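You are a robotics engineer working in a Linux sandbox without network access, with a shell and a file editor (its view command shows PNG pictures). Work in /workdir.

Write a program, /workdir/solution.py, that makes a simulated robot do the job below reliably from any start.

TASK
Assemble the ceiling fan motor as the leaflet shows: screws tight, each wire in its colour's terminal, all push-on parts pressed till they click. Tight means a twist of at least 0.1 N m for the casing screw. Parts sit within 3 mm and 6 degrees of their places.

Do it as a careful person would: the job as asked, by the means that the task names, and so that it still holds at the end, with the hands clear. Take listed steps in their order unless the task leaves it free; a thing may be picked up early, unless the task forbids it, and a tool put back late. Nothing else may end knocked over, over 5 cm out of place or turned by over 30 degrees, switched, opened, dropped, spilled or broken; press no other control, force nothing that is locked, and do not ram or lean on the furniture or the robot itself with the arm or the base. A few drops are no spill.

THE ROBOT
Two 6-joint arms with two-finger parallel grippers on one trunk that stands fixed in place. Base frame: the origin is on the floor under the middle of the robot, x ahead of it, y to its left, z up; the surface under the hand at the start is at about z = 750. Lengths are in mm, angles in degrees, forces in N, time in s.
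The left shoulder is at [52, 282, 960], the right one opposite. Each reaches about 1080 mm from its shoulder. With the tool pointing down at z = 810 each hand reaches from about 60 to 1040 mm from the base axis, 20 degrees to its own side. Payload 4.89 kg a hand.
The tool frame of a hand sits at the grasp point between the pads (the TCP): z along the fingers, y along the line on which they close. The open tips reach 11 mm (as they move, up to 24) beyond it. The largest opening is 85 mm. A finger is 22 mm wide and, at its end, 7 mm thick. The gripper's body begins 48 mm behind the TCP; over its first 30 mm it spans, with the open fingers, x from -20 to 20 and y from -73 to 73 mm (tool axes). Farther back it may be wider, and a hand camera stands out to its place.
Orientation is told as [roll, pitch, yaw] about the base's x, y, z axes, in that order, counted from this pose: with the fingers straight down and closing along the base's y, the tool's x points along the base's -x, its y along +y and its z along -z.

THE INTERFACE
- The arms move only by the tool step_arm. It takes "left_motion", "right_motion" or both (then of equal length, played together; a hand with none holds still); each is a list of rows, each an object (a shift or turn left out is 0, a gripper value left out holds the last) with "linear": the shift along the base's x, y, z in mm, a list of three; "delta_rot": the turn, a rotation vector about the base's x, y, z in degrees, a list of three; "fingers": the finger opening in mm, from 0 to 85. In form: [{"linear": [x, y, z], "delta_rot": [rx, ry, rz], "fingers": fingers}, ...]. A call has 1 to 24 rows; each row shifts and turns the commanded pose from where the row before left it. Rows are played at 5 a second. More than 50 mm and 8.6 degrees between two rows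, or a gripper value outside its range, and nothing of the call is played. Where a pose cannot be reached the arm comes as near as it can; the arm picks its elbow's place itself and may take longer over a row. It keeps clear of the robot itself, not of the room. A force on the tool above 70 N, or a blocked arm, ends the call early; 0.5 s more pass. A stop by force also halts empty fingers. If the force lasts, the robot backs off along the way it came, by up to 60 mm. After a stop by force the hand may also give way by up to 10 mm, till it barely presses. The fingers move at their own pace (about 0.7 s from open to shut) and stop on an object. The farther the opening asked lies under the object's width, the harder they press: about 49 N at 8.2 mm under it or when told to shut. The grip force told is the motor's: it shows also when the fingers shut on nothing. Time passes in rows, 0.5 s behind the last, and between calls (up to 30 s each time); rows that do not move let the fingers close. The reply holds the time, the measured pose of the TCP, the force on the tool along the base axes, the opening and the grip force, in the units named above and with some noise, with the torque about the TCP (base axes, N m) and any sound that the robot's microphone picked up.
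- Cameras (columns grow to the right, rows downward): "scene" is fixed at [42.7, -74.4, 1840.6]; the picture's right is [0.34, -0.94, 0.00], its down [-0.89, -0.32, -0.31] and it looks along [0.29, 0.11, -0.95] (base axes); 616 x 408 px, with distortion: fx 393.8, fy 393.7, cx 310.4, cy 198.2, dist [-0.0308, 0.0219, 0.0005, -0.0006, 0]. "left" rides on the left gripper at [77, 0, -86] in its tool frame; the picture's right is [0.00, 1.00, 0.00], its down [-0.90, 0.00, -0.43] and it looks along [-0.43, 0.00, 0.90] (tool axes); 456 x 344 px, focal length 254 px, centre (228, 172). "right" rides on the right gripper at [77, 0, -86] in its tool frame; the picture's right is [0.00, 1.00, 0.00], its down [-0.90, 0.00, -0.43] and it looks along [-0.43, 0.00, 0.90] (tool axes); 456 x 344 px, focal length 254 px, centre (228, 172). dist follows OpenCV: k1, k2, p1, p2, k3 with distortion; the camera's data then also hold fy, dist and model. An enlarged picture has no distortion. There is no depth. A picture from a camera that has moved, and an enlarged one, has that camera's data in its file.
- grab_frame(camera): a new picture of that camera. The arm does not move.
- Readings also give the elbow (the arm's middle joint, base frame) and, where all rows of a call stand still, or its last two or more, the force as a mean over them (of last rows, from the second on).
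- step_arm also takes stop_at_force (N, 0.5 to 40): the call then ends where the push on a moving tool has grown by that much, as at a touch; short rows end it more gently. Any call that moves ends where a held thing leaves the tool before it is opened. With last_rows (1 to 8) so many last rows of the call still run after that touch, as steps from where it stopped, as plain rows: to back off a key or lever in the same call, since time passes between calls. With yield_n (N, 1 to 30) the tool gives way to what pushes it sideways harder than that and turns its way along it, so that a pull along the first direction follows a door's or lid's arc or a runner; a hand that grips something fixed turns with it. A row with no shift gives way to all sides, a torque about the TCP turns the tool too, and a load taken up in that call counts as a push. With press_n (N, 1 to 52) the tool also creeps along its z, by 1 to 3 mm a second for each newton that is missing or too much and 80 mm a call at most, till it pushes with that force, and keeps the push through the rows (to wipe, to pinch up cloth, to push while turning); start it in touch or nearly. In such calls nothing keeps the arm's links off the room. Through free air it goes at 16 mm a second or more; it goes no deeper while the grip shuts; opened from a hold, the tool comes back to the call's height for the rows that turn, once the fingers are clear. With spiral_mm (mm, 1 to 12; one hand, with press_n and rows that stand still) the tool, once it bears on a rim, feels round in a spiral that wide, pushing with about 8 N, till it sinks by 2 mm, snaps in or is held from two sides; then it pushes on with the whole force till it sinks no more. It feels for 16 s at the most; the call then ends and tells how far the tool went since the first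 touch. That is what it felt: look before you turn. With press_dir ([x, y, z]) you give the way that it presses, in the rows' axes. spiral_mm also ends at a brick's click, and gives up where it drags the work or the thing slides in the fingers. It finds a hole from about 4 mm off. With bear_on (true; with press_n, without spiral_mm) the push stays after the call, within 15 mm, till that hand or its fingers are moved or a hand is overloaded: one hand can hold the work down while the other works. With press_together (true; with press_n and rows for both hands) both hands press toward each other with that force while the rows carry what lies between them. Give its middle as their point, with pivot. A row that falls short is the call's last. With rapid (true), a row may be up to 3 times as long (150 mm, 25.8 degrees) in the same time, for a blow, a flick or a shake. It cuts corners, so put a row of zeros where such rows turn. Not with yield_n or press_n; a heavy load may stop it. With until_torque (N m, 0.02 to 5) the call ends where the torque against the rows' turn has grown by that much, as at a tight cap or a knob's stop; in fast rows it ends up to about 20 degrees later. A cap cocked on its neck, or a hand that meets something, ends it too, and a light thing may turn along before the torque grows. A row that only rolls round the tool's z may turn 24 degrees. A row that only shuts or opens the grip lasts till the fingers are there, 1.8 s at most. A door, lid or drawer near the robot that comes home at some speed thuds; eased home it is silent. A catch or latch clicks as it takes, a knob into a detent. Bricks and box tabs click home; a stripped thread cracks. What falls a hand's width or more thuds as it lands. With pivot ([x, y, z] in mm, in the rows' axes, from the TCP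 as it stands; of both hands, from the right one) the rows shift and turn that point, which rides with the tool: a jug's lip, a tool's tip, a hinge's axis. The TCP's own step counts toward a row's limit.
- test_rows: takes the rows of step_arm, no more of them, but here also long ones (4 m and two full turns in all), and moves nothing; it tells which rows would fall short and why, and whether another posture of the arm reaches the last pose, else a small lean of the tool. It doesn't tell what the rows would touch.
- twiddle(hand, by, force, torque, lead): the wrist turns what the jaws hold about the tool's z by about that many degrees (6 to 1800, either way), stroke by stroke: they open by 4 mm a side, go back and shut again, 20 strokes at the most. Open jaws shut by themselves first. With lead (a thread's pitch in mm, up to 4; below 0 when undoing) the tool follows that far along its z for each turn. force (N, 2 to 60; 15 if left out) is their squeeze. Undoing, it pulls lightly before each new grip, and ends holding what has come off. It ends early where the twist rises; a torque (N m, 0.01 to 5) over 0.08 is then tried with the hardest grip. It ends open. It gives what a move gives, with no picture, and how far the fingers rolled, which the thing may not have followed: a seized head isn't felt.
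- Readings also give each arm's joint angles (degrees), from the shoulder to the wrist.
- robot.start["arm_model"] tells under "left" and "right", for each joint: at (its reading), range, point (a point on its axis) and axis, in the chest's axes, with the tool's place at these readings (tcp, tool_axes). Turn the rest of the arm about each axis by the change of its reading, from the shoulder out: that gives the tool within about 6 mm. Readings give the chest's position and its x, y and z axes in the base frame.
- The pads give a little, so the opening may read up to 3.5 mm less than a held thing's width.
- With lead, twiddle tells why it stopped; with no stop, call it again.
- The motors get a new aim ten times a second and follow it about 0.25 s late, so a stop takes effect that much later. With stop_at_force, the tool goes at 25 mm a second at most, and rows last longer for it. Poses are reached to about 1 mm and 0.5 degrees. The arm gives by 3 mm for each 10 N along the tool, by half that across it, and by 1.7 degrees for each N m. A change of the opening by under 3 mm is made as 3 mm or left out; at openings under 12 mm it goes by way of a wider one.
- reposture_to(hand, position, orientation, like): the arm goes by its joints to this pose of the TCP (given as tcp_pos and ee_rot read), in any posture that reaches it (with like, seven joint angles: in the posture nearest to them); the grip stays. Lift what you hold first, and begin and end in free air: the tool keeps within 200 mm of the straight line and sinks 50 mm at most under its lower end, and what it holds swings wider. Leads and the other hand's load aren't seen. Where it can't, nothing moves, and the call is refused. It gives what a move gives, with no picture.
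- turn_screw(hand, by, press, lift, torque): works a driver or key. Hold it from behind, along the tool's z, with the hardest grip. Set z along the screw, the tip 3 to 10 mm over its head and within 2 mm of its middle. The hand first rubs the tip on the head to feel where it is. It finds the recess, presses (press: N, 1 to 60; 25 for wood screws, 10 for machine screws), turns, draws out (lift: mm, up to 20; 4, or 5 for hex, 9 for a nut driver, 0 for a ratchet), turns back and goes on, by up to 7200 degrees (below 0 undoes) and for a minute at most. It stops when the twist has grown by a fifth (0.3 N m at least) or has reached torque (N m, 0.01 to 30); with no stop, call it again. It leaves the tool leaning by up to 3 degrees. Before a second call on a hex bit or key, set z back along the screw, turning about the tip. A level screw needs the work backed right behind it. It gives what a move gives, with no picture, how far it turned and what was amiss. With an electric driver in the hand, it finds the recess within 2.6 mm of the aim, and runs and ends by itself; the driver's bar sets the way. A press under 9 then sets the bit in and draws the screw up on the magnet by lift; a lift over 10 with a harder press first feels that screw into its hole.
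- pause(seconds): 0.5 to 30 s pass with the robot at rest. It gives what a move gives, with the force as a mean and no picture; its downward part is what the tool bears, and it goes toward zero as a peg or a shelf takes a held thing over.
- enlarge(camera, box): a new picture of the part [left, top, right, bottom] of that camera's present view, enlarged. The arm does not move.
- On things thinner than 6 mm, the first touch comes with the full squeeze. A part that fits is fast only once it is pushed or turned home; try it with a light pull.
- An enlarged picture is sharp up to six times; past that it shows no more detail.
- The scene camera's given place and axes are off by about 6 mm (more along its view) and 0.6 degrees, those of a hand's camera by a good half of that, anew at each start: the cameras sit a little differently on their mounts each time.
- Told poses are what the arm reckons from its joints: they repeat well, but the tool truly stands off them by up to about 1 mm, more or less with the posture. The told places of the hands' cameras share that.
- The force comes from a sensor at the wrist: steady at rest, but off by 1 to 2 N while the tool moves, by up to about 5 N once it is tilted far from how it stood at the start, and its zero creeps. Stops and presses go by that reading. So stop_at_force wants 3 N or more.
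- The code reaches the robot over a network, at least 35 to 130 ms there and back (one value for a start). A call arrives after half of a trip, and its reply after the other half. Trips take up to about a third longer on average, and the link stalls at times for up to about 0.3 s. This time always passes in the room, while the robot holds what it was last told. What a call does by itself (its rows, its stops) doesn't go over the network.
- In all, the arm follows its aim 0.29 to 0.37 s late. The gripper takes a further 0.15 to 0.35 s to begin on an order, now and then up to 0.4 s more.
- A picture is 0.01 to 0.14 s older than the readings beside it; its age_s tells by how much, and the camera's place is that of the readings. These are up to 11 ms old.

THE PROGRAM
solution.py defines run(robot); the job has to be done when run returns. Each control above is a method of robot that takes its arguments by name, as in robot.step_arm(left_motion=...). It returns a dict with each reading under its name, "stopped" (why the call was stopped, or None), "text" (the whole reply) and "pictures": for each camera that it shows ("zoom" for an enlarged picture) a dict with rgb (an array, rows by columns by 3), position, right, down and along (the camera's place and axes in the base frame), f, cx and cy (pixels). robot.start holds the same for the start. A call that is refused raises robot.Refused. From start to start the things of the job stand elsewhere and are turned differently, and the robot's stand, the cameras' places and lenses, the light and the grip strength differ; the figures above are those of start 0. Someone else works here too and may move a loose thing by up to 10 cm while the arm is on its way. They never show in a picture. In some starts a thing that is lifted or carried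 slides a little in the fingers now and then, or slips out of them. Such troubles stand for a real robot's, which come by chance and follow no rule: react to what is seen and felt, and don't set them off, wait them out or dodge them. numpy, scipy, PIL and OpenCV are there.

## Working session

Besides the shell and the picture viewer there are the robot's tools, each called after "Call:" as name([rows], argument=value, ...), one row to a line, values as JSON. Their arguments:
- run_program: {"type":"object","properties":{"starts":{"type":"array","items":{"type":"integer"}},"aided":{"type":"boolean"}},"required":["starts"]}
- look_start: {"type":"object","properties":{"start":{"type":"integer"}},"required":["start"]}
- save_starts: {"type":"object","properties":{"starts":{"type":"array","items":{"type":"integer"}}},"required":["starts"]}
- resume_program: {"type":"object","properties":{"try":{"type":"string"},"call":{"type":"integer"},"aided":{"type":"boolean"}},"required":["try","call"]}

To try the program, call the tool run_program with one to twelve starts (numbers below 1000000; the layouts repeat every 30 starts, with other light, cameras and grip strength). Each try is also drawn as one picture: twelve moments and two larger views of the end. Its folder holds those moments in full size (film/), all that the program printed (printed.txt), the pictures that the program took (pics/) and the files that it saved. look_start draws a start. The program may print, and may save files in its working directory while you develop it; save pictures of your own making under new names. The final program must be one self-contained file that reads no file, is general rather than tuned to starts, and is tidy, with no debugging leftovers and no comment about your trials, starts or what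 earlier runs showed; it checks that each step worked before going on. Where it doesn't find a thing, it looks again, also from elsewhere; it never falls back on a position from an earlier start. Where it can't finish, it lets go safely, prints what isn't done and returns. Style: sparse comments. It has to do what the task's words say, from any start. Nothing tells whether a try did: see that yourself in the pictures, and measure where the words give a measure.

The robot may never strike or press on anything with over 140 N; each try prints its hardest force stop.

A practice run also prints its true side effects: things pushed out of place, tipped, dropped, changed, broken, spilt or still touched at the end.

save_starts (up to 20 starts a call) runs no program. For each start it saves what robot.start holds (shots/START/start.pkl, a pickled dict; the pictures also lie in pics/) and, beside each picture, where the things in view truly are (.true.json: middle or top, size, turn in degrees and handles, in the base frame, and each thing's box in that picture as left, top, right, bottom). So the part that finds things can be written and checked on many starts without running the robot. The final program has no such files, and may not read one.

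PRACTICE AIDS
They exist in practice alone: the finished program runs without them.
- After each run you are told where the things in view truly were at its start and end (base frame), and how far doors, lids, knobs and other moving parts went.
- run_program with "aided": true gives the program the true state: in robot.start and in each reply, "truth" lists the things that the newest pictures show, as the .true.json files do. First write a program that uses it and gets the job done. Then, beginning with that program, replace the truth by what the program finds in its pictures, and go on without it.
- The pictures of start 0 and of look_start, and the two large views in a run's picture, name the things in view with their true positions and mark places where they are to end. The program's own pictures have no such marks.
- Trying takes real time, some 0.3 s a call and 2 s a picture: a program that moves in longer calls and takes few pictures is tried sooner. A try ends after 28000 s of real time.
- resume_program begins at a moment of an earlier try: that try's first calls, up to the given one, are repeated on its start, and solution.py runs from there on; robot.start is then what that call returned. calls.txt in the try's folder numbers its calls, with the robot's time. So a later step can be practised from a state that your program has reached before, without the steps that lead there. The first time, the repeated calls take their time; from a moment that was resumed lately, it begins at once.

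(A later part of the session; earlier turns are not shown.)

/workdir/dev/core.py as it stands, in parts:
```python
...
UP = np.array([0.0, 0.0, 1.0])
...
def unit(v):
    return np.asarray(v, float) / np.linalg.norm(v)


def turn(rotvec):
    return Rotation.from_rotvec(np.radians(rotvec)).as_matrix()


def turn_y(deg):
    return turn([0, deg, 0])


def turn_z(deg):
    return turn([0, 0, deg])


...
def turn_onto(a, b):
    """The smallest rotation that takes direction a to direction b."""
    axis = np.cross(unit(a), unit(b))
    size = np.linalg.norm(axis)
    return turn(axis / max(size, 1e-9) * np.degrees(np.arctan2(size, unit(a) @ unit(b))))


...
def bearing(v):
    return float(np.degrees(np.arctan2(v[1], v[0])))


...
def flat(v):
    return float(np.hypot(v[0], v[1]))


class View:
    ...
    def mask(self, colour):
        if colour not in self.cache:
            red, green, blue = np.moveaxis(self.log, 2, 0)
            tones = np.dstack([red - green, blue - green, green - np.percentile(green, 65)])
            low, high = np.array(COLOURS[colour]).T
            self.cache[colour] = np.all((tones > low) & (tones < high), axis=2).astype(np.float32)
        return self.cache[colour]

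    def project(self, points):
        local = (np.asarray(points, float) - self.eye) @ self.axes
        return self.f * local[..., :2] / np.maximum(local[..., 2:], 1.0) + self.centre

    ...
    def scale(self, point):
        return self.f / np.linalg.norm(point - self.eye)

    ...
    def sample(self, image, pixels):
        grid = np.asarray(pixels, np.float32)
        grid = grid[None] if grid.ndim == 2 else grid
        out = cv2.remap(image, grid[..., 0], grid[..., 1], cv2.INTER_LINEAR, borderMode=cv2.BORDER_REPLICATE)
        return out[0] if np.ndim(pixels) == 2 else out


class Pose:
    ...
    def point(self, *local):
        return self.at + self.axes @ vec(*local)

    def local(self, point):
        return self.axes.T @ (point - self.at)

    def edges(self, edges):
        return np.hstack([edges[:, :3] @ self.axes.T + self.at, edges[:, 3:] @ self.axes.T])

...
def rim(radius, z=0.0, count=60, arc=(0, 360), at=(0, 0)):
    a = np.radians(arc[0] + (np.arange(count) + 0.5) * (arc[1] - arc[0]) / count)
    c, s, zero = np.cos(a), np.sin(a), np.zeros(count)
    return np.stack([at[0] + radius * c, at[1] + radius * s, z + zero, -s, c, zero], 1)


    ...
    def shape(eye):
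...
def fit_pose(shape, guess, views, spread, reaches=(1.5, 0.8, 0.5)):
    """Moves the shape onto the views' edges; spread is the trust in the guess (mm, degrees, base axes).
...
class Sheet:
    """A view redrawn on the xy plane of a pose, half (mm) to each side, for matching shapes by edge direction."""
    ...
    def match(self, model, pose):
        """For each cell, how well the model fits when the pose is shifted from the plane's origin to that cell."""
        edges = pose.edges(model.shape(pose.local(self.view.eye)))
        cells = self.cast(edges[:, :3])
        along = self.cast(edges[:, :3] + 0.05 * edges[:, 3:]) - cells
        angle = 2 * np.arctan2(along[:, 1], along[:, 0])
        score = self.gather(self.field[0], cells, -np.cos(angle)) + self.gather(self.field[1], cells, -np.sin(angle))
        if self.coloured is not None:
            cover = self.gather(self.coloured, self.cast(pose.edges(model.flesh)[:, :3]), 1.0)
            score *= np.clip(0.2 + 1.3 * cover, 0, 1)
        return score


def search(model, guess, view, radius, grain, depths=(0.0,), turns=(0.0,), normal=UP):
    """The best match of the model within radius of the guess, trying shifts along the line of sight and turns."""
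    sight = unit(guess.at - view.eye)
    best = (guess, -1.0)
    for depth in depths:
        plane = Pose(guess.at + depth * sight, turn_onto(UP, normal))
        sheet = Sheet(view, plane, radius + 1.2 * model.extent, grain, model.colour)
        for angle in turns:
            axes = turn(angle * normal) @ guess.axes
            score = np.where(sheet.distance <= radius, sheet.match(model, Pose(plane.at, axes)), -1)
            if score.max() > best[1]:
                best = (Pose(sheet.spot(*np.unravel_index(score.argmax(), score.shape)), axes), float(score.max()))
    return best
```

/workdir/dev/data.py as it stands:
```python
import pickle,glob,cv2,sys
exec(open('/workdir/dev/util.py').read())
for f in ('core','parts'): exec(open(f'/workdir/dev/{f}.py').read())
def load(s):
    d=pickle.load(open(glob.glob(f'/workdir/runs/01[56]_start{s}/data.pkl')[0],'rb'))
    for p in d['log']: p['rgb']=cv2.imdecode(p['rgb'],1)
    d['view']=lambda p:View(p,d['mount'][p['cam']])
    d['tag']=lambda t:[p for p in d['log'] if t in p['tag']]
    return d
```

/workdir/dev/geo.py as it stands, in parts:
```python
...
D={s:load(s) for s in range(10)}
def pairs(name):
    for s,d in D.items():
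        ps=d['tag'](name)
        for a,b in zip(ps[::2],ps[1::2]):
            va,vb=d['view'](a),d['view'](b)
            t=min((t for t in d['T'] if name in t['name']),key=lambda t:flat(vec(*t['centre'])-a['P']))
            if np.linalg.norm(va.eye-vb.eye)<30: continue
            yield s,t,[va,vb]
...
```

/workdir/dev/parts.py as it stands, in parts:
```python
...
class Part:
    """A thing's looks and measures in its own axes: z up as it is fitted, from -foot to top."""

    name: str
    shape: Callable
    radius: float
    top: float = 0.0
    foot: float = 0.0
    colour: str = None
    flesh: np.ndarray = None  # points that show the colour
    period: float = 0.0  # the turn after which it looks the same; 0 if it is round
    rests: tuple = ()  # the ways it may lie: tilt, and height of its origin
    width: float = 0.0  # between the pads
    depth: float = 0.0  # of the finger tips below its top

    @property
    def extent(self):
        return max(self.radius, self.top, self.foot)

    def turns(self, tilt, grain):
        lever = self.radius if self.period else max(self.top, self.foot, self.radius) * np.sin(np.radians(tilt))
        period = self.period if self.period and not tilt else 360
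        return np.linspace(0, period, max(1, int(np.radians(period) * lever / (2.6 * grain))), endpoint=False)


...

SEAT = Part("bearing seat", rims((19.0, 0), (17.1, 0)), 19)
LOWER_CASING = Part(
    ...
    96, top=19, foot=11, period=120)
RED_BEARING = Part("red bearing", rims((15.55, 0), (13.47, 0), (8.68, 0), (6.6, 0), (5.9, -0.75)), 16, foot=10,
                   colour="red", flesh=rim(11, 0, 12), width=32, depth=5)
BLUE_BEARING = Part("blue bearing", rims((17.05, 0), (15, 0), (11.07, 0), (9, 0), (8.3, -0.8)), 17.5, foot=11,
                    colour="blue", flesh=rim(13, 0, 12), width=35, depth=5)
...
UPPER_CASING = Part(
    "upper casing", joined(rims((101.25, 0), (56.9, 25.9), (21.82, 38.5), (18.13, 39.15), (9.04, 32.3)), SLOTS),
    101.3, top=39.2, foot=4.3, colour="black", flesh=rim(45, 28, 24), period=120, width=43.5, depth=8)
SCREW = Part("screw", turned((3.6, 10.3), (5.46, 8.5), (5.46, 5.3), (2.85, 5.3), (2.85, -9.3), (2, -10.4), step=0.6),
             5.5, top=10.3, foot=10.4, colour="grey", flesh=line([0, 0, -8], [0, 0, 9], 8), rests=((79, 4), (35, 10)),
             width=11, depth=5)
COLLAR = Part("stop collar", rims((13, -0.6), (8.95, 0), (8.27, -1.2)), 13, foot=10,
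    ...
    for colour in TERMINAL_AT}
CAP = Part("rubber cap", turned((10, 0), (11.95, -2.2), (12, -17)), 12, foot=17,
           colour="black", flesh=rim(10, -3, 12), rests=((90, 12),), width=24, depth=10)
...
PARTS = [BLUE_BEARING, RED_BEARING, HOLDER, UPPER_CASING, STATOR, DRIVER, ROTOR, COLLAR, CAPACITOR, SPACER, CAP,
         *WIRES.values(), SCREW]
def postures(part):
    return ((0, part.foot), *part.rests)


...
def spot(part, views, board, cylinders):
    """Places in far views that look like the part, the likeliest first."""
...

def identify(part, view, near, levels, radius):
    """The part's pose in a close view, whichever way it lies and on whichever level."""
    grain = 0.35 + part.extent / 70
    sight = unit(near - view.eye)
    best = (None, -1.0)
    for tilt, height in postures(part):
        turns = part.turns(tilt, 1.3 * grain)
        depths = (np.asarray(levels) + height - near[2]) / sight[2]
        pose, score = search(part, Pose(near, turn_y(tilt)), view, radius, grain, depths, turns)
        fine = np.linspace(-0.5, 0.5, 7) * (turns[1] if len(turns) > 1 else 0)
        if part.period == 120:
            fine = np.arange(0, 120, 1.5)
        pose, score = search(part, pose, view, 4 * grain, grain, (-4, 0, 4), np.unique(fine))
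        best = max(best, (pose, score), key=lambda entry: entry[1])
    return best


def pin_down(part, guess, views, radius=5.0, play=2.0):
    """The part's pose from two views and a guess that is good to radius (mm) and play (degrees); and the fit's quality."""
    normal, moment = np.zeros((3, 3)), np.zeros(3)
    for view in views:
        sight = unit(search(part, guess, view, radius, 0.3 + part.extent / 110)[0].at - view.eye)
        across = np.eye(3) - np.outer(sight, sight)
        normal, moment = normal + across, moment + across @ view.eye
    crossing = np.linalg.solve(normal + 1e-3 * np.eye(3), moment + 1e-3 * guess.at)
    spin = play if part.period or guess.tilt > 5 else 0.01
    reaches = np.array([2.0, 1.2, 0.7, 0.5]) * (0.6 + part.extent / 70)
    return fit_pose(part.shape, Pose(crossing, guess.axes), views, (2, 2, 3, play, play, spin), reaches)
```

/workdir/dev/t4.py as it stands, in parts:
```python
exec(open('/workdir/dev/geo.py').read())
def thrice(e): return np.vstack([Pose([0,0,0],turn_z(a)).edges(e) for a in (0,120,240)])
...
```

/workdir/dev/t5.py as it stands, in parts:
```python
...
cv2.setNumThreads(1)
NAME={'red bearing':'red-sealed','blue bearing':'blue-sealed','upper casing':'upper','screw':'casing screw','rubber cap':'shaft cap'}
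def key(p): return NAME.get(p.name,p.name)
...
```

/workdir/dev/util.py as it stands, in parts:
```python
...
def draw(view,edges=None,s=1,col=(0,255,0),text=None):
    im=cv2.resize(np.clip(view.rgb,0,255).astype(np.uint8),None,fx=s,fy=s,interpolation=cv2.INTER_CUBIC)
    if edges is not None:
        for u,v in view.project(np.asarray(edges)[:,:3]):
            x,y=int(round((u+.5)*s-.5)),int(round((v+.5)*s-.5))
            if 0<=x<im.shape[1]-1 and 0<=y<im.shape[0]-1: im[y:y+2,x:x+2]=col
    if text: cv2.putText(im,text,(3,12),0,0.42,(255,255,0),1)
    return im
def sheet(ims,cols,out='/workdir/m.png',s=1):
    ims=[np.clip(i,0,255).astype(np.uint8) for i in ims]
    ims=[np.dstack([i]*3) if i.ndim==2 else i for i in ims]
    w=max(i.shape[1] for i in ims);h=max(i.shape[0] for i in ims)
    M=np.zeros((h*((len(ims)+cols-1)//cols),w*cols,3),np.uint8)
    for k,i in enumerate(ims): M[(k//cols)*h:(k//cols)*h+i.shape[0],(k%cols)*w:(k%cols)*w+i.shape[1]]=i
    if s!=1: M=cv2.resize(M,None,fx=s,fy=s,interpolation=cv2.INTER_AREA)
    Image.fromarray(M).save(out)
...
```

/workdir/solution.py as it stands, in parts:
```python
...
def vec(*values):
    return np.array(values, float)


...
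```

View /workdir/m.png

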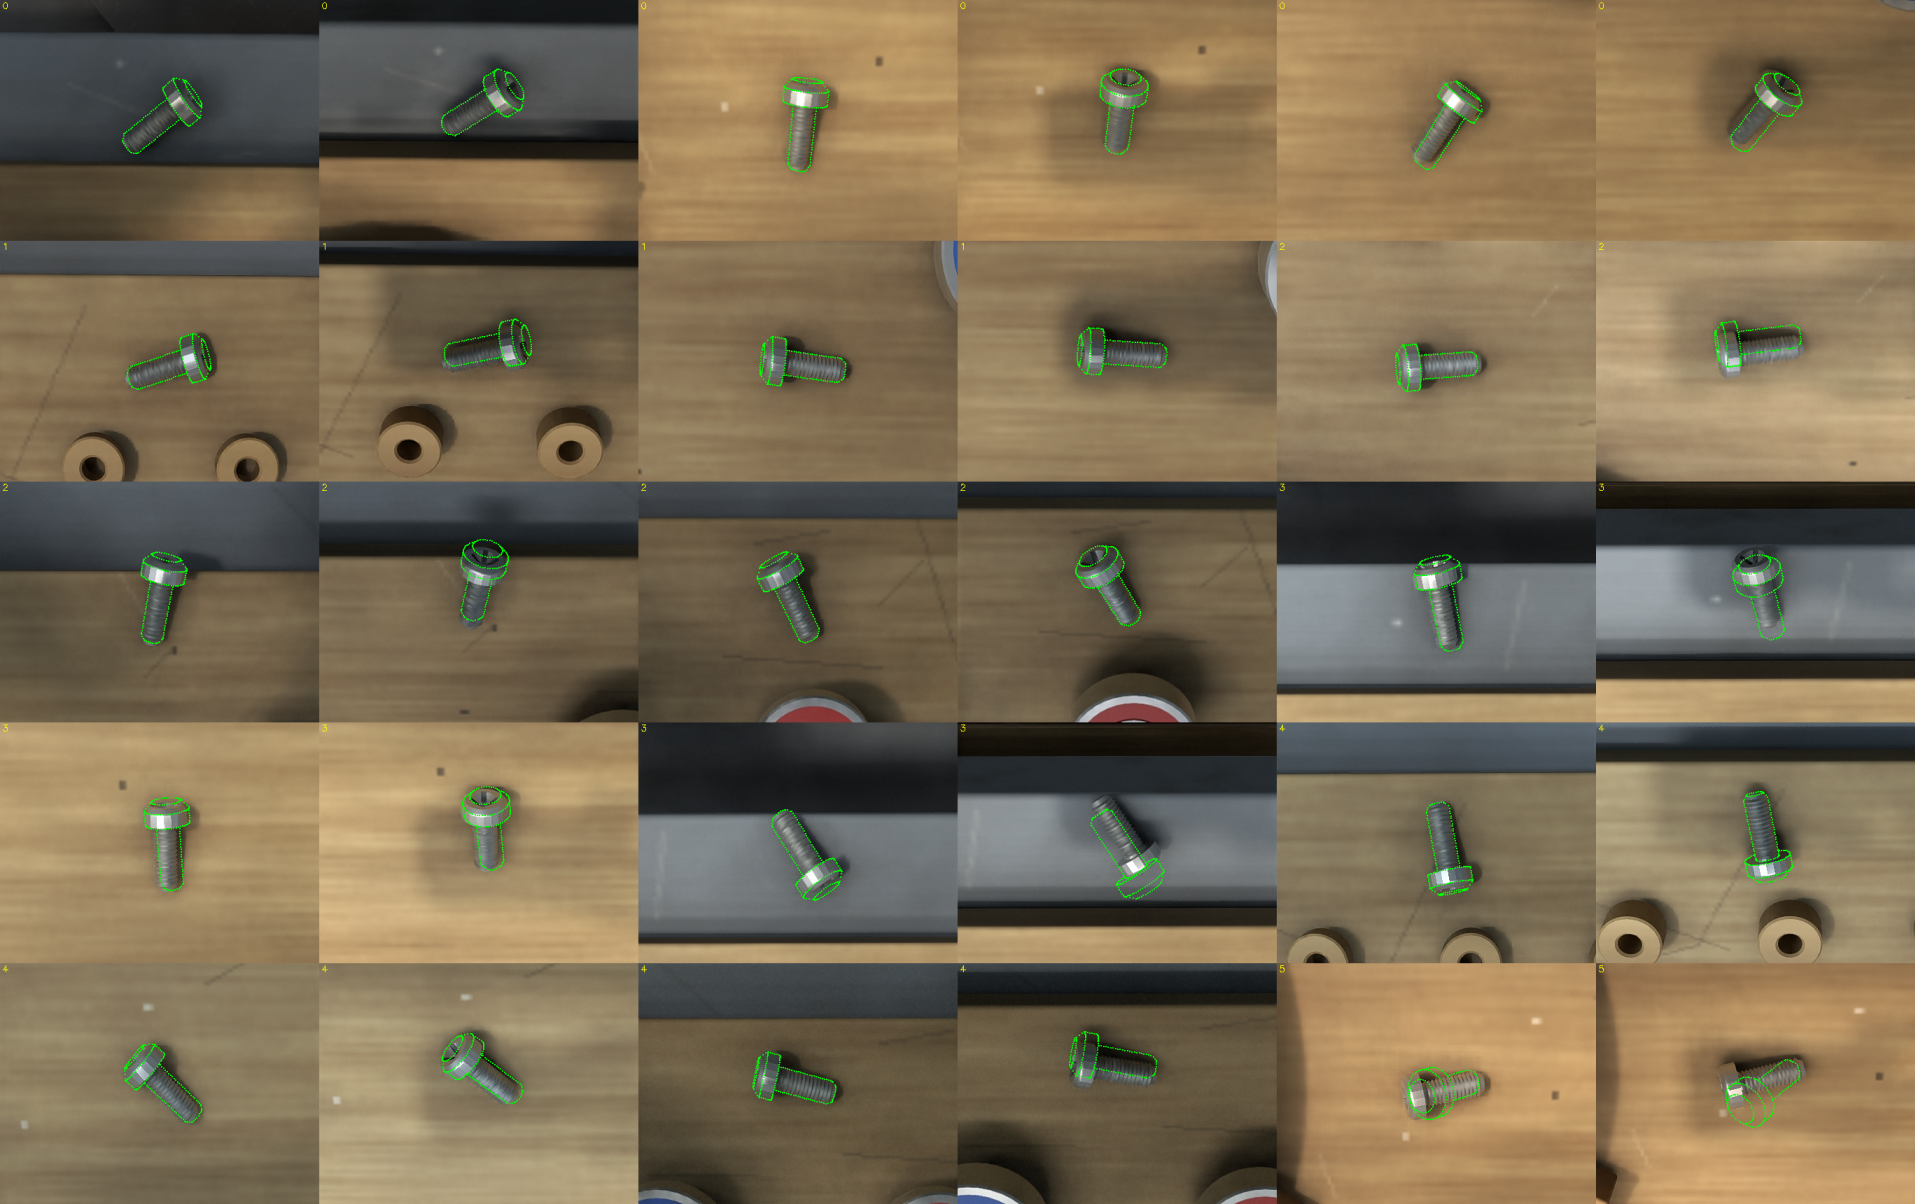

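```bash
cd /workdir; python3 - <<'E'
s=open('dev/parts.py').read()
s=s[:s.index('def identify(')]
s+='''def pin_down(part, guess, views, radius=5.0, play=2.0):
    """The part's pose from two views and a guess that is good to radius (mm) and play (degrees); and the fit's quality."""
    normal, moment = np.zeros((3, 3)), np.zeros(3)
    for view in views:
        sight = unit(search(part, guess, view, radius, 0.3 + part.extent / 110)[0].at - view.eye)
        across = np.eye(3) - np.outer(sight, sight)
        normal, moment = normal + across, moment + across @ view.eye
    crossing = np.linalg.solve(normal + 1e-3 * np.eye(3), moment + 1e-3 * guess.at)
    spin = play if part.period or guess.tilt > 5 else 0.01
    reaches = np.array([2.0, 1.2, 0.7, 0.5]) * (0.6 + part.extent / 70)
    return fit_pose(part.shape, Pose(crossing, guess.axes), views, (2, 2, 3, play, play, spin), reaches)


def identify(part, views, near, level, radius):
    """The part's pose in two close views, whichever way it lies on about that level; and the fit's quality."""
    grain = 0.35 + part.extent / 70
    sight = unit(near - views[0].eye)
    fits = []
    for tilt, height in postures(part):
        turns = part.turns(tilt, 1.3 * grain)
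        depth = (level + height - near[2]) / sight[2]
        pose, _ = search(part, Pose(near, turn_y(tilt)), views[0], radius, grain, (depth,), turns)
        fine = np.linspace(-0.5, 0.5, 7) * turns[1] if len(turns) > 1 else (0,)
        pose, _ = search(part, pose, views[0], 4 * grain, grain, (0,), np.arange(0, 120, 1.5) if part.period == 120 else fine)
        for start in (pose, Pose(pose.at, turn_z(180) @ pose.axes)) if tilt > 60 else (pose,):
            start, _ = pin_down(part, start, views, 12, 8 if tilt else 2)
            fits.append(pin_down(part, start, views, 2, 8 if tilt else 2))
    return max(fits, key=lambda fit: fit[1])
'''
open('dev/parts.py','w').write(s)
E
cat > dev/t6.py <<'E'
exec(open('/workdir/dev/geo.py').read())
import time
cv2.setNumThreads(1)
NAME={'red bearing':'red-sealed','blue bearing':'blue-sealed','upper casing':'upper','screw':'casing screw','rubber cap':'shaft cap'}
def key(p): return NAME.get(p.name,p.name)
rng=np.random.default_rng(0)
for part in PARTS:
    if not any(part.name.endswith(a) for a in sys.argv[1:]): continue
    print(part.name); ims=[]
    for s,t,views in pairs(key(part)):
        t0=time.time(); b=D[s]['seats']['left'][2]-11
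        near=vec(*t['centre'])+np.append(rng.normal(0,3,2),0)
        p,sh=identify(part,views,near,b,12); t1=time.time()
        mid=p.point(0,0,(part.top-part.foot)/2)
        cov=[v.sample(v.mask(part.colour),v.project(p.edges(part.flesh)[:,:3])).mean() for v in views]
        sc=[search(part,p,v,1,0.35+part.extent/70)[1] for v in views]
        print(f"  s{s} share {sh:.2f} d{(mid-t['centre']).round(1)} tilt {p.tilt:.1f} ({t['tilt']}) brg {bearing(p.axis):.0f} cov {np.round(cov,1)} sc {np.round(sc,2)} {t1-t0:.1f}s",flush=True)
        ims+=[draw(v,p.edges(part.shape(p.local(v.eye))),text=f'{s}') for v in views]
    if ims: sheet(ims,6,f'/tmp/{part.name.replace(" ","_")}.png',0.7)
E
(python3 dev/t6.py wire capacitor > /tmp/a.txt 2>&1 & python3 dev/t6.py screw > /tmp/b.txt 2>&1; wait); cat /tmp/a.txt /tmp/b.txt
```

```text
capacitor
  s0 share 0.93 d[-0.1 -0.1  0.9] tilt 90.5 (90) brg -25 cov [1. 1.] sc [0.93 0.76] 0.5s
  s2 share 0.94 d[ 0.1  0.1 -0.3] tilt 90.8 (90) brg -93 cov [1. 1.] sc [0.93 0.87] 0.5s
  s3 share 0.97 d[ 0.2  0.2 -0.5] tilt 90.7 (90) brg -12 cov [1. 1.] sc [0.92 0.77] 0.5s
  s4 share 0.87 d[-0.3  0.2  0.3] tilt 89.0 (90) brg -155 cov [1. 1.] sc [0.9 0.8] 0.5s
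  s5 share 0.87 d[-0.   0.1 -1.3] tilt 90.7 (90) brg -61 cov [1. 1.] sc [0.92 0.77] 0.5s
  s6 share 0.96 d[ 0.7  0.3 -0.5] tilt 90.7 (90) brg -70 cov [1. 1.] sc [0.94 0.9 ] 0.5s
  s7 share 0.82 d[-0.3 -0.3 -0.9] tilt 91.1 (90) brg -150 cov [1. 1.] sc [0.91 0.79] 0.5s
  s8 share 0.88 d[-0.   0.9 -1.6] tilt 90.6 (90) brg -65 cov [1. 1.] sc [0.92 0.79] 0.5s
  s9 share 0.89 d[0.4 0.4 0.7] tilt 89.1 (90) brg -169 cov [1. 1.] sc [0.89 0.75] 0.5s
red wire
  s0 share 0.76 d[0.2 0.  0.9] tilt 0.5 (0) brg -167 cov [1.  0.5] sc [0.53 0.61] 0.6s
  s1 share 0.61 d[-0.2  0.1  0.8] tilt 0.3 (0) brg -143 cov [1. 1.] sc [0.56 0.76] 0.6s
  s2 share 0.71 d[-0.1 -0.   0.3] tilt 0.4 (0) brg -168 cov [1. 1.] sc [0.59 0.77] 0.7s
  s3 share 0.71 d[0.3 0.2 0.3] tilt 0.2 (0) brg -162 cov [1.  0.5] sc [0.52 0.64] 0.6s
  s4 share 0.78 d[-0.5 -0.1  0.5] tilt 0.6 (0) brg -161 cov [1.  0.9] sc [0.51 0.73] 0.6s
  s5 share 0.85 d[-0.2  0.9 -0.3] tilt 0.3 (0) brg -146 cov [1.  0.6] sc [0.6  0.74] 0.6s
  s6 share 0.79 d[ 0.6 -0.1  0.5] tilt 0.6 (0) brg -178 cov [0.  0.4] sc [0.5  0.55] 0.6s
  s7 share 0.54 d[ 0.3  0.7 -0.5] tilt 0.3 (0) brg -178 cov [0.6 0.7] sc [0.5  0.73] 0.6s
  s8 share 0.48 d[ 0.1  0.7 -1. ] tilt 0.1 (0) brg -124 cov [1. 1.] sc [0.49 0.76] 0.6s
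  s9 share 0.73 d[0.3 0.5 0.5] tilt 0.4 (0) brg -170 cov [1.  0.8] sc [0.57 0.74] 0.6s
blue wire
  s0 share 0.51 d[0.5 0.1 0.9] tilt 0.8 (0) brg 8 cov [1. 1.] sc [0.65 0.73] 0.6s
  s1 share 0.83 d[-0.4  0.3  1.3] tilt 0.3 (0) brg 158 cov [1. 1.] sc [0.52 0.72] 0.7s
  s2 share 0.70 d[ 0.1 -0.   0.2] tilt 0.1 (0) brg 159 cov [1. 1.] sc [0.54 0.73] 0.6s
  s3 share 0.81 d[0.4 0.1 1. ] tilt 0.1 (0) brg 49 cov [1. 1.] sc [0.63 0.73] 0.6s
  s4 share 0.66 d[ 0.1  0.1 -0.1] tilt 0.4 (0) brg -14 cov [0.9 1. ] sc [0.63 0.71] 0.6s
  s5 share 0.62 d[-0.2  0.8 -0.4] tilt 0.6 (0) brg 2 cov [1. 1.] sc [0.67 0.73] 0.6s
  s6 share 0.49 d[0.9 0.1 0.3] tilt 0.6 (0) brg 2 cov [0.7 1. ] sc [0.65 0.72] 0.7s
  s7 share 0.66 d[0.1 0.7 0.9] tilt 0.2 (0) brg 64 cov [1. 1.] sc [0.62 0.72] 0.6s
  s8 share 0.66 d[ 0.2  0.5 -0.9] tilt 0.1 (0) brg -47 cov [1. 1.] sc [0.58 0.74] 0.7s
  s9 share 0.73 d[0.2 0.4 0.2] tilt 0.2 (0) brg 148 cov [1. 1.] sc [0.55 0.71] 0.7s
black wire
  s0 share 0.66 d[-0.   0.   1.8] tilt 0.2 (0) brg 163 cov [0.2 0.5] sc [0.54 0.62] 0.6s
  s1 share 0.85 d[-0.3  0.3  1.2] tilt 0.1 (0) brg -116 cov [1.  0.9] sc [0.6  0.71] 0.6s
  s2 share 0.75 d[-0.1 -0.1  0.9] tilt 0.2 (0) brg -175 cov [1. 1.] sc [0.62 0.72] 0.6s
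  s3 share 0.80 d[0.2 0.1 1.3] tilt 0.3 (0) brg 33 cov [0.9 0.5] sc [0.6  0.58] 0.6s
  s4 share 0.80 d[-0.3 -0.1  0.5] tilt 0.4 (0) brg -162 cov [0.3 0.6] sc [0.53 0.69] 0.6s
  s5 share 0.73 d[ 0.1  0.9 -1. ] tilt 0.3 (0) brg 9 cov [1.  0.5] sc [0.64 0.57] 0.6s
  s6 share 0.75 d[ 0.8 -0.2  0.4] tilt 0.2 (0) brg 127 cov [0.  0.5] sc [0.28 0.52] 0.6s
  s7 share 0.71 d[ 0.3  0.5 -0.3] tilt 0.2 (0) brg 176 cov [0.  0.6] sc [0.52 0.65] 0.6s
  s8 share 0.76 d[-0.   0.5 -0.7] tilt 0.0 (0) brg -33 cov [0.1 0.7] sc [0.54 0.74] 0.6s
  s9 share 0.78 d[0.1 0.3 1.2] tilt 0.4 (0) brg 168 cov [1.  0.8] sc [0.58 0.71] 0.6s
screw
  s0 share 0.76 d[-0.1  0.9 -0. ] tilt 80.4 (79) brg 128 cov [1. 1.] sc [0.45 0.41] 0.5s
  s0 share 0.53 d[-0.1  0.3  0.5] tilt 80.5 (79) brg 174 cov [1.  0.9] sc [0.53 0.45] 0.5s
  s0 share 0.65 d[-0.1  0.2 -0.7] tilt 80.5 (79) brg 143 cov [1.  0.9] sc [0.39 0.43] 0.4s
  s1 share 0.78 d[ 0.6  0.7 -0. ] tilt 80.6 (79) brg 108 cov [1. 1.] sc [0.48 0.41] 0.4s
  s1 share 0.72 d[ 0.3  0.3 -0. ] tilt 81.7 (79) brg -98 cov [1. 1.] sc [0.41 0.42] 0.4s
  s2 share 0.62 d[-0.  -0.1 -3.3] tilt 83.1 (79) brg -87 cov [1. 1.] sc [0.42 0.43] 0.5s
  s2 share 0.67 d[ 0.   0.3 -0.6] tilt 80.2 (79) brg 170 cov [1. 1.] sc [0.45 0.56] 0.5s
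  s2 share 0.77 d[-0.7 -0.4  0.1] tilt 80.5 (79) brg -153 cov [1. 1.] sc [0.52 0.54] 0.5s
  s3 share 0.74 d[-0.3 -0.  -0.7] tilt 80.3 (79) brg -170 cov [1. 1.] sc [0.46 0.41] 0.5s
  s3 share 0.72 d[-0.3  0.4 -1. ] tilt 79.8 (79) brg -179 cov [1. 1.] sc [0.43 0.48] 0.5s
  s3 share 0.53 d[ 0.4  0.3 -0.6] tilt 80.4 (79) brg 31 cov [1. 1.] sc [0.36 0.31] 0.5s
  s4 share 0.73 d[-0.1  0.7  0.2] tilt 80.1 (79) brg 10 cov [1. 1.] sc [0.48 0.48] 0.5s
  s4 share 0.72 d[-0.1 -0.5 -0.5] tilt 80.5 (79) brg -135 cov [1. 1.] sc [0.42 0.42] 0.5s
  s4 share 0.73 d[-0.6 -0.2 -0.9] tilt 80.5 (79) brg -104 cov [1. 1.] sc [0.38 0.37] 0.5s
  s5 share 0.74 d[0.5 0.6 0.1] tilt 81.1 (79) brg -79 cov [1. 1.] sc [0.42 0.43] 0.5s
  s5 share 0.53 d[-2.1  2.2  1.2] tilt 77.1 (72) brg 46 cov [0.9 0.2] sc [0.3  0.31] 0.5s
  s5 share 0.72 d[-0.2  1.5 -0.4] tilt 80.1 (79) brg 107 cov [1. 1.] sc [0.47 0.42] 0.5s
  s6 share 0.72 d[-0.1  0.9 -1.1] tilt 77.1 (79) brg 143 cov [1.  0.9] sc [0.46 0.45] 0.5s
  s6 share 0.75 d[-0.2 -0.2 -0.9] tilt 80.2 (79) brg -118 cov [1. 1.] sc [0.38 0.34] 0.5s
  s6 share 0.61 d[ 2.   0.8 -3.4] tilt 82.1 (79) brg 116 cov [1. 1.] sc [0.4  0.39] 0.5s
  s7 share 0.69 d[ 0.2  0.5 -0.4] tilt 79.6 (79) brg 170 cov [1.  0.9] sc [0.42 0.5 ] 0.5s
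  s7 share 0.77 d[-0.  -0.1 -2. ] tilt 80.7 (79) brg -139 cov [1. 1.] sc [0.44 0.46] 0.5s
  s7 share 0.76 d[-0.1  0.8 -1.5] tilt 81.3 (79) brg 121 cov [1. 1.] sc [0.47 0.43] 0.5s
  s8 share 0.55 d[ 1.3 -0.7 -2.8] tilt 39.5 (78) brg -20 cov [1. 1.] sc [0.35 0.39] 0.5s
  s8 share 0.44 d[ 2.3  4.7 -6.9] tilt 34.1 (74) brg 133 cov [1. 1.] sc [0.26 0.21] 0.5s
  s8 share 0.81 d[ 0.1 -0.5 -2.3] tilt 83.4 (79) brg 17 cov [1. 1.] sc [0.49 0.43] 0.5s
  s9 share 0.82 d[-0.2  0.  -0.4] tilt 80.6 (79) brg -168 cov [1.  0.9] sc [0.53 0.49] 0.5s
  s9 share 0.72 d[ 0.3  0.4 -0.3] tilt 80.8 (79) brg -6 cov [1. 1.] sc [0.47 0.51] 0.5s
  s9 share 0.54 d[ 4.   3.3 -5.9] tilt 1.7 (31) brg 139 cov [1.  0.9] sc [0.65 0.41] 0.5s
```

```bash
cd /workdir; python3 - <<'E'
from PIL import Image
im=Image.open('/tmp/screw.png'); print(im.size); im.crop((0,im.height//2,im.width,im.height)).save('m.png')
E
```

```text
(1915, 2408)
```

View /workdir/m.png

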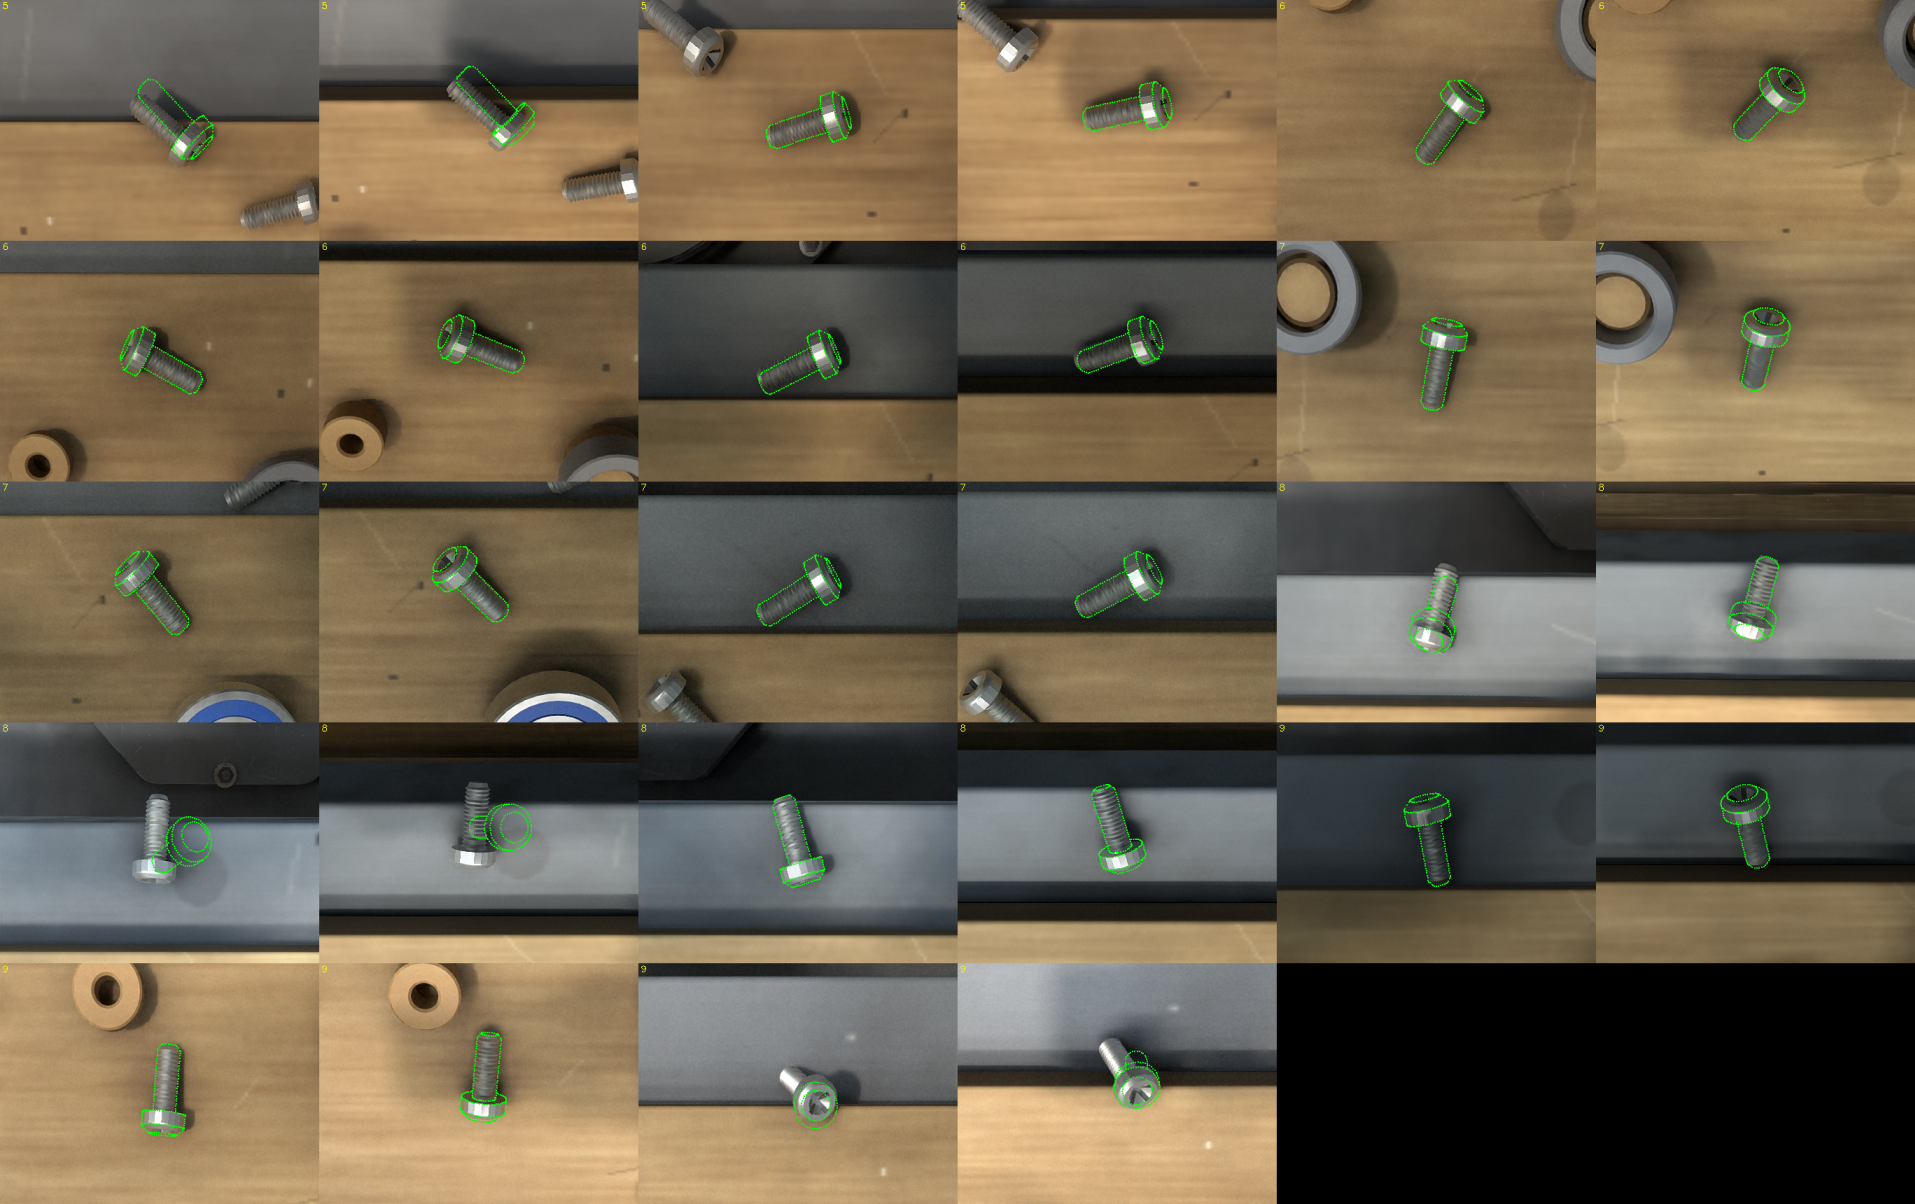

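```bash
cd /workdir; python3 - <<'E'
s=open('dev/parts.py').read()
s=s[:s.index('def identify(')]
s+='''def likeness(part, pose, views):
    return float(np.mean([search(part, pose, view, 0, 0.3 + part.extent / 110)[1] for view in views]))


def identify(part, views, near, level, radius):
    """The part's pose in two close views, whichever way it lies on about that level; and how well it matches."""
    grain = 0.35 + part.extent / 70
    sight = unit(near - views[0].eye)
    guesses = []
    for tilt, height in postures(part):
        plane = Pose(near + sight * (level + height - near[2]) / sight[2])
        sheets = [Sheet(view, plane, radius + 6 + 1.2 * part.extent, grain, part.colour) for view in views]
        for angle in np.arange(0, 120, 1.5) if part.period == 120 else part.turns(tilt, grain):
            pose = Pose(plane.at, turn_z(angle) @ turn_y(tilt))
            hits = [sheet.best(part, pose, radius + 6 * i) for i, sheet in enumerate(sheets)]
            guesses.append((hits[0][1] + hits[1][1], hits[0][0]))
    fits = []
    for _, pose in sorted(guesses, key=lambda guess: -guess[0])[:6]:
        for reach in (12, 2):
            pose, _ = pin_down(part, pose, views, reach, 8 if pose.tilt > 5 else 2)
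        fits.append((pose, likeness(part, pose, views)))
    return max(fits, key=lambda fit: fit[1])
'''
s=s.replace('''    period: float''','''    texture: Callable = None  # a shape of edges whose direction alone is sure
    period: float''')
s=s.replace("rests=((79, 4), (35, 10)),\n             width=11","rests=((80, 0), (55, 4), (30, 4)),\n             texture=thread, width=11")
s=s.replace('''SEAT = Part(''','''
def thread(eye):
    return np.vstack([rim(2.85, z, 4, (bearing(eye) - 55, bearing(eye) + 55)) for z in np.arange(-8.5, 4, 0.8)])[:64 * (flat(eye) > 0.6 * eye[2])]


SEAT = Part(''',1)
open('dev/parts.py','w').write(s)
s=open('dev/core.py').read()
s=s.replace('''        edges = pose.edges(model.shape(pose.local(self.view.eye)))
        cells''','''        edges = pose.edges(np.vstack([shape(pose.local(self.view.eye)) for shape in (model.shape, model.texture) if shape]))
        cells''')
s=s.replace('''        return score


def search''','''        return score

    def best(self, model, pose, radius):
        score = np.where(self.distance <= radius, self.match(model, pose), -1)
        return Pose(self.spot(*np.unravel_index(score.argmax(), score.shape)), pose.axes), float(score.max())


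def search''')
s=s[:s.index('    best = (guess, -1.0)')]+'''    hits = []
    for depth in depths:
        plane = Pose(guess.at + depth * sight, turn_onto(UP, normal))
        sheet = Sheet(view, plane, radius + 1.2 * model.extent, grain, model.colour)
        hits += [sheet.best(model, Pose(plane.at, turn(angle * normal) @ guess.axes), radius) for angle in turns]
    return max(hits, key=lambda hit: hit[1])
'''
open('dev/core.py','w').write(s)
E
(python3 dev/t6.py wire capacitor > /tmp/a.txt 2>&1 & python3 dev/t6.py screw > /tmp/b.txt 2>&1; wait); cat /tmp/a.txt /tmp/b.txt
```

```text
capacitor
  s0 share 0.85 d[-0.1 -0.1  0.9] tilt 90.5 (90) brg -25 cov [1. 1.] sc [0.93 0.76] 1.3s
  s2 share 0.91 d[ 0.1  0.1 -0.2] tilt 90.9 (90) brg -93 cov [1. 1.] sc [0.93 0.88] 1.3s
  s3 share 0.86 d[ 0.2  0.2 -0.5] tilt 90.7 (90) brg -12 cov [1. 1.] sc [0.92 0.77] 1.4s
  s4 share 0.82 d[-0.3  0.2  0.3] tilt 89.1 (90) brg -155 cov [1. 1.] sc [0.9 0.8] 1.3s
  s5 share 0.86 d[-0.   0.1 -1.3] tilt 90.6 (90) brg -61 cov [1. 1.] sc [0.93 0.77] 1.3s
  s6 share 0.93 d[ 0.7  0.3 -0.5] tilt 90.7 (90) brg -70 cov [1. 1.] sc [0.94 0.9 ] 1.3s
  s7 share 0.83 d[-0.3 -0.3 -0.9] tilt 91.1 (90) brg -150 cov [1. 1.] sc [0.91 0.79] 1.4s
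  s8 share 0.87 d[-0.   0.9 -1.6] tilt 90.7 (90) brg -65 cov [1. 1.] sc [0.92 0.79] 1.5s
  s9 share 0.81 d[0.4 0.4 0.7] tilt 89.1 (90) brg -169 cov [1. 1.] sc [0.89 0.74] 1.5s
red wire
  s0 share 0.61 d[0.2 0.  0.9] tilt 0.5 (0) brg -167 cov [1.  0.5] sc [0.53 0.61] 1.6s
  s1 share 0.71 d[-0.2  0.1  0.8] tilt 0.3 (0) brg -143 cov [1. 1.] sc [0.56 0.76] 1.6s
  s2 share 0.72 d[-0.1 -0.   0.3] tilt 0.4 (0) brg -168 cov [1. 1.] sc [0.59 0.77] 1.5s
  s3 share 0.65 d[0.3 0.2 0.3] tilt 0.2 (0) brg -162 cov [1.  0.5] sc [0.52 0.64] 1.6s
  s4 share 0.68 d[-0.5 -0.1  0.5] tilt 0.6 (0) brg -162 cov [1.  0.9] sc [0.52 0.73] 1.6s
  s5 share 0.70 d[-0.2  0.9 -0.3] tilt 0.3 (0) brg -146 cov [1.  0.6] sc [0.6  0.74] 1.6s
  s6 share 0.37 d[ 0.6 -0.1  0.5] tilt 0.6 (0) brg -178 cov [0.  0.4] sc [0.5  0.55] 1.6s
  s7 share 0.68 d[ 0.3  0.7 -0.5] tilt 0.3 (0) brg -180 cov [0.6 0.7] sc [0.5  0.73] 1.6s
  s8 share 0.68 d[ 0.1  0.7 -1. ] tilt 0.1 (0) brg -124 cov [1. 1.] sc [0.49 0.76] 1.6s
  s9 share 0.71 d[0.3 0.5 0.5] tilt 0.4 (0) brg -170 cov [1.  0.8] sc [0.57 0.74] 1.6s
blue wire
  s0 share 0.74 d[0.5 0.1 1. ] tilt 0.8 (0) brg 10 cov [1. 1.] sc [0.65 0.73] 1.5s
  s1 share 0.66 d[-0.4  0.3  1.4] tilt 0.3 (0) brg 151 cov [1. 1.] sc [0.52 0.72] 1.6s
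  s2 share 0.70 d[ 0.1 -0.   0.2] tilt 0.1 (0) brg 159 cov [1. 1.] sc [0.54 0.73] 1.6s
  s3 share 0.75 d[0.4 0.1 1. ] tilt 0.1 (0) brg 49 cov [1. 1.] sc [0.63 0.73] 1.5s
  s4 share 0.74 d[ 0.1  0.  -0.2] tilt 0.5 (0) brg -13 cov [0.9 1. ] sc [0.64 0.71] 1.6s
  s5 share 0.74 d[-0.1  0.8 -0.6] tilt 0.6 (0) brg 2 cov [1. 1.] sc [0.67 0.73] 1.6s
  s6 share 0.74 d[0.9 0.1 0.3] tilt 0.6 (0) brg 2 cov [0.7 1. ] sc [0.65 0.72] 1.6s
  s7 share 0.74 d[0.1 0.7 0.9] tilt 0.2 (0) brg 64 cov [1. 1.] sc [0.62 0.72] 1.6s
  s8 share 0.73 d[ 0.2  0.5 -0.9] tilt 0.1 (0) brg -47 cov [1. 1.] sc [0.58 0.74] 1.7s
  s9 share 0.69 d[0.2 0.4 0.2] tilt 0.2 (0) brg 148 cov [1. 1.] sc [0.55 0.71] 1.6s
black wire
  s0 share 0.57 d[-0.   0.   1.8] tilt 0.2 (0) brg 163 cov [0.2 0.5] sc [0.54 0.62] 1.6s
  s1 share 0.70 d[-0.3  0.3  1.2] tilt 0.1 (0) brg -116 cov [1.  0.9] sc [0.6  0.71] 1.6s
  s2 share 0.72 d[-0.1 -0.1  0.9] tilt 0.2 (0) brg -175 cov [1. 1.] sc [0.62 0.72] 1.6s
  s3 share 0.63 d[0.2 0.1 1.2] tilt 0.2 (0) brg 55 cov [0.9 0.5] sc [0.59 0.57] 1.6s
  s4 share 0.59 d[-0.3 -0.1  0.5] tilt 0.4 (0) brg -162 cov [0.3 0.6] sc [0.53 0.69] 1.6s
  s5 share 0.61 d[ 0.1  0.9 -1. ] tilt 0.3 (0) brg 9 cov [1.  0.5] sc [0.64 0.57] 1.7s
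  s6 share 0.40 d[ 1.7 -0.2 -1.5] tilt 0.5 (0) brg 18 cov [0.2 0.5] sc [0.2  0.54] 1.7s
  s7 share 0.45 d[ 0.3  0.5 -0.2] tilt 0.2 (0) brg 171 cov [0.  0.6] sc [0.5  0.65] 1.6s
  s8 share 0.49 d[-0.   0.5 -0.8] tilt 0.1 (0) brg -32 cov [0.1 0.7] sc [0.54 0.74] 1.6s
  s9 share 0.67 d[0.1 0.3 1.2] tilt 0.4 (0) brg 168 cov [1.  0.8] sc [0.58 0.71] 1.6s
screw
  s0 share 0.26 d[-1.8  7.  -5.9] tilt 28.8 (79) brg 160 cov [1.  0.7] sc [0.26 0.37] 1.4s
  s0 share 0.39 d[-2.2  0.6 -9.6] tilt 30.6 (79) brg 173 cov [1.  0.6] sc [0.29 0.51] 1.4s
  s0 share 0.32 d[-3.9  4.  -6.1] tilt 28.3 (79) brg 161 cov [1.  0.5] sc [0.23 0.47] 1.3s
  s1 share 0.30 d[-1.7  7.8 -6.8] tilt 1.0 (79) brg -131 cov [1.  0.8] sc [0.4  0.27] 1.3s
  s1 share 0.19 d[  1.7  -6.1 -13.2] tilt 30.0 (79) brg 153 cov [1.  0.6] sc [0.18 0.28] 1.3s
  s2 share 0.15 d[  3.1  -7.  -10.4] tilt 32.1 (79) brg 158 cov [1. 1.] sc [0.19 0.23] 1.4s
  s2 share 0.35 d[  0.6   0.5 -15.2] tilt 34.1 (79) brg 171 cov [1. 1.] sc [0.27 0.46] 1.3s
  s2 share 0.22 d[-7.2 -1.1 -6. ] tilt 28.3 (79) brg -71 cov [0.9 0.6] sc [0.17 0.33] 1.3s
  s3 share 0.29 d[ -2.2  -0.7 -10.4] tilt 30.4 (79) brg -170 cov [1. 1.] sc [0.27 0.34] 1.3s
  s3 share 0.37 d[ -2.1  -0.2 -11. ] tilt 30.7 (79) brg 176 cov [1.  0.9] sc [0.22 0.51] 1.5s
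  s3 share 0.24 d[0.4 7.7 0.8] tilt 32.2 (79) brg -171 cov [1. 1.] sc [0.24 0.37] 1.3s
  s4 share 0.24 d[  6.9   3.6 -15.2] tilt 27.3 (79) brg -104 cov [1.  0.5] sc [0.28 0.2 ] 1.4s
  s4 share 0.18 d[-5.6 -3.6 -6.7] tilt 0.6 (79) brg 119 cov [1.  0.5] sc [0.29 0.21] 1.4s
  s4 share 0.21 d[-4.8 -5.9  2.9] tilt 50.9 (79) brg 158 cov [0.7 0.9] sc [0.16 0.35] 1.4s
  s5 share 0.17 d[-0.9  8.3  1. ] tilt 26.9 (79) brg -92 cov [0.9 0.6] sc [0.2  0.17] 1.3s
  s5 share 0.18 d[ 8.3  6.3 -7.1] tilt 37.6 (72) brg 173 cov [0.5 1. ] sc [0.2  0.26] 1.5s
  s5 share 0.28 d[ 0.4  9.2 -5.6] tilt 28.3 (79) brg 162 cov [0.9 0.7] sc [0.33 0.3 ] 1.4s
  s6 share 0.26 d[ -0.6   3.7 -13.4] tilt 27.5 (79) brg 140 cov [1.  0.6] sc [0.19 0.35] 1.4s
  s6 share 0.19 d[-1.1 -1.6 -4.6] tilt 31.2 (79) brg -128 cov [1.  0.4] sc [0.28 0.17] 1.5s
  s6 share 0.37 d[ -1.   12.3 -16.4] tilt 29.3 (79) brg -100 cov [0.7 1. ] sc [0.41 0.41] 1.4s
  s7 share 0.33 d[ -1.5   1.1 -10.4] tilt 31.0 (79) brg 169 cov [1.  0.5] sc [0.25 0.42] 1.3s
  s7 share 0.21 d[ -0.4  -2.6 -15. ] tilt 28.6 (79) brg -145 cov [1.  0.9] sc [0.21 0.29] 1.3s
  s7 share 0.35 d[-0.7  8.9 -9.3] tilt 27.9 (79) brg 172 cov [1.  0.9] sc [0.3  0.51] 1.4s
  s8 share 0.30 d[ 1.6 -1.3 10.8] tilt 30.8 (78) brg -164 cov [1. 1.] sc [0.22 0.41] 1.3s
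  s8 share 0.21 d[ 14.7  -1.8 -16.4] tilt 52.1 (74) brg 166 cov [1. 1.] sc [0.3  0.24] 1.3s
  s8 share 0.23 d[ 6.1  4.  -8.9] tilt 24.6 (79) brg -103 cov [1.  0.6] sc [0.31 0.21] 1.3s
  s9 share 0.37 d[ -1.2   0.1 -20.3] tilt 32.4 (79) brg -175 cov [1. 1.] sc [0.18 0.59] 1.4s
  s9 share 0.28 d[-2.1  0.1  8.8] tilt 29.5 (79) brg -175 cov [1. 1.] sc [0.18 0.33] 1.6s
  s9 share 0.44 d[ 5.8 -0.3 -5.6] tilt 32.0 (31) brg 111 cov [0.6 0.8] sc [0.51 0.43] 1.3s
```

```bash
cd /workdir; cat > /tmp/q.py <<'E'
exec(open('/workdir/dev/geo.py').read())
ims=[]
P=list(pairs('casing screw'))
for i in (1,5,10,15,19,23,24,26,28):
    s,t,views=P[i]; v=views[0]
    c=v.project(vec(*t['centre'])).astype(int); sl=np.s_[max(c[1]-100,0):c[1]+100,max(c[0]-100,0):c[0]+100]
    g=v.log.mean(2); sc=v.scale(vec(*t['centre']))
    hp=g-cv2.GaussianBlur(g,(0,0),0.35*sc)
    gx,gy=[cv2.Sobel(hp,cv2.CV_32F,dx,1-dx,scale=.125) for dx in (1,0)]
    a,b,e=[cv2.GaussianBlur(w,(0,0),1.0*sc) for w in (gx*gx-gy*gy,2*gx*gy,gx*gx+gy*gy)]
    m=np.hypot(a,b)/(e+0.006**2)
    hsv=np.dstack([(np.degrees(np.arctan2(b,a))%360)/2,255+0*m,255*m]).astype(np.uint8)
    ims.append(np.vstack([v.rgb[sl],np.dstack([128+1200*hp[sl]]*3),cv2.cvtColor(hsv,cv2.COLOR_HSV2RGB)[sl]]))
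sheet(ims,9)
E
python3 /tmp/q.py
```

```text
(no output)
```

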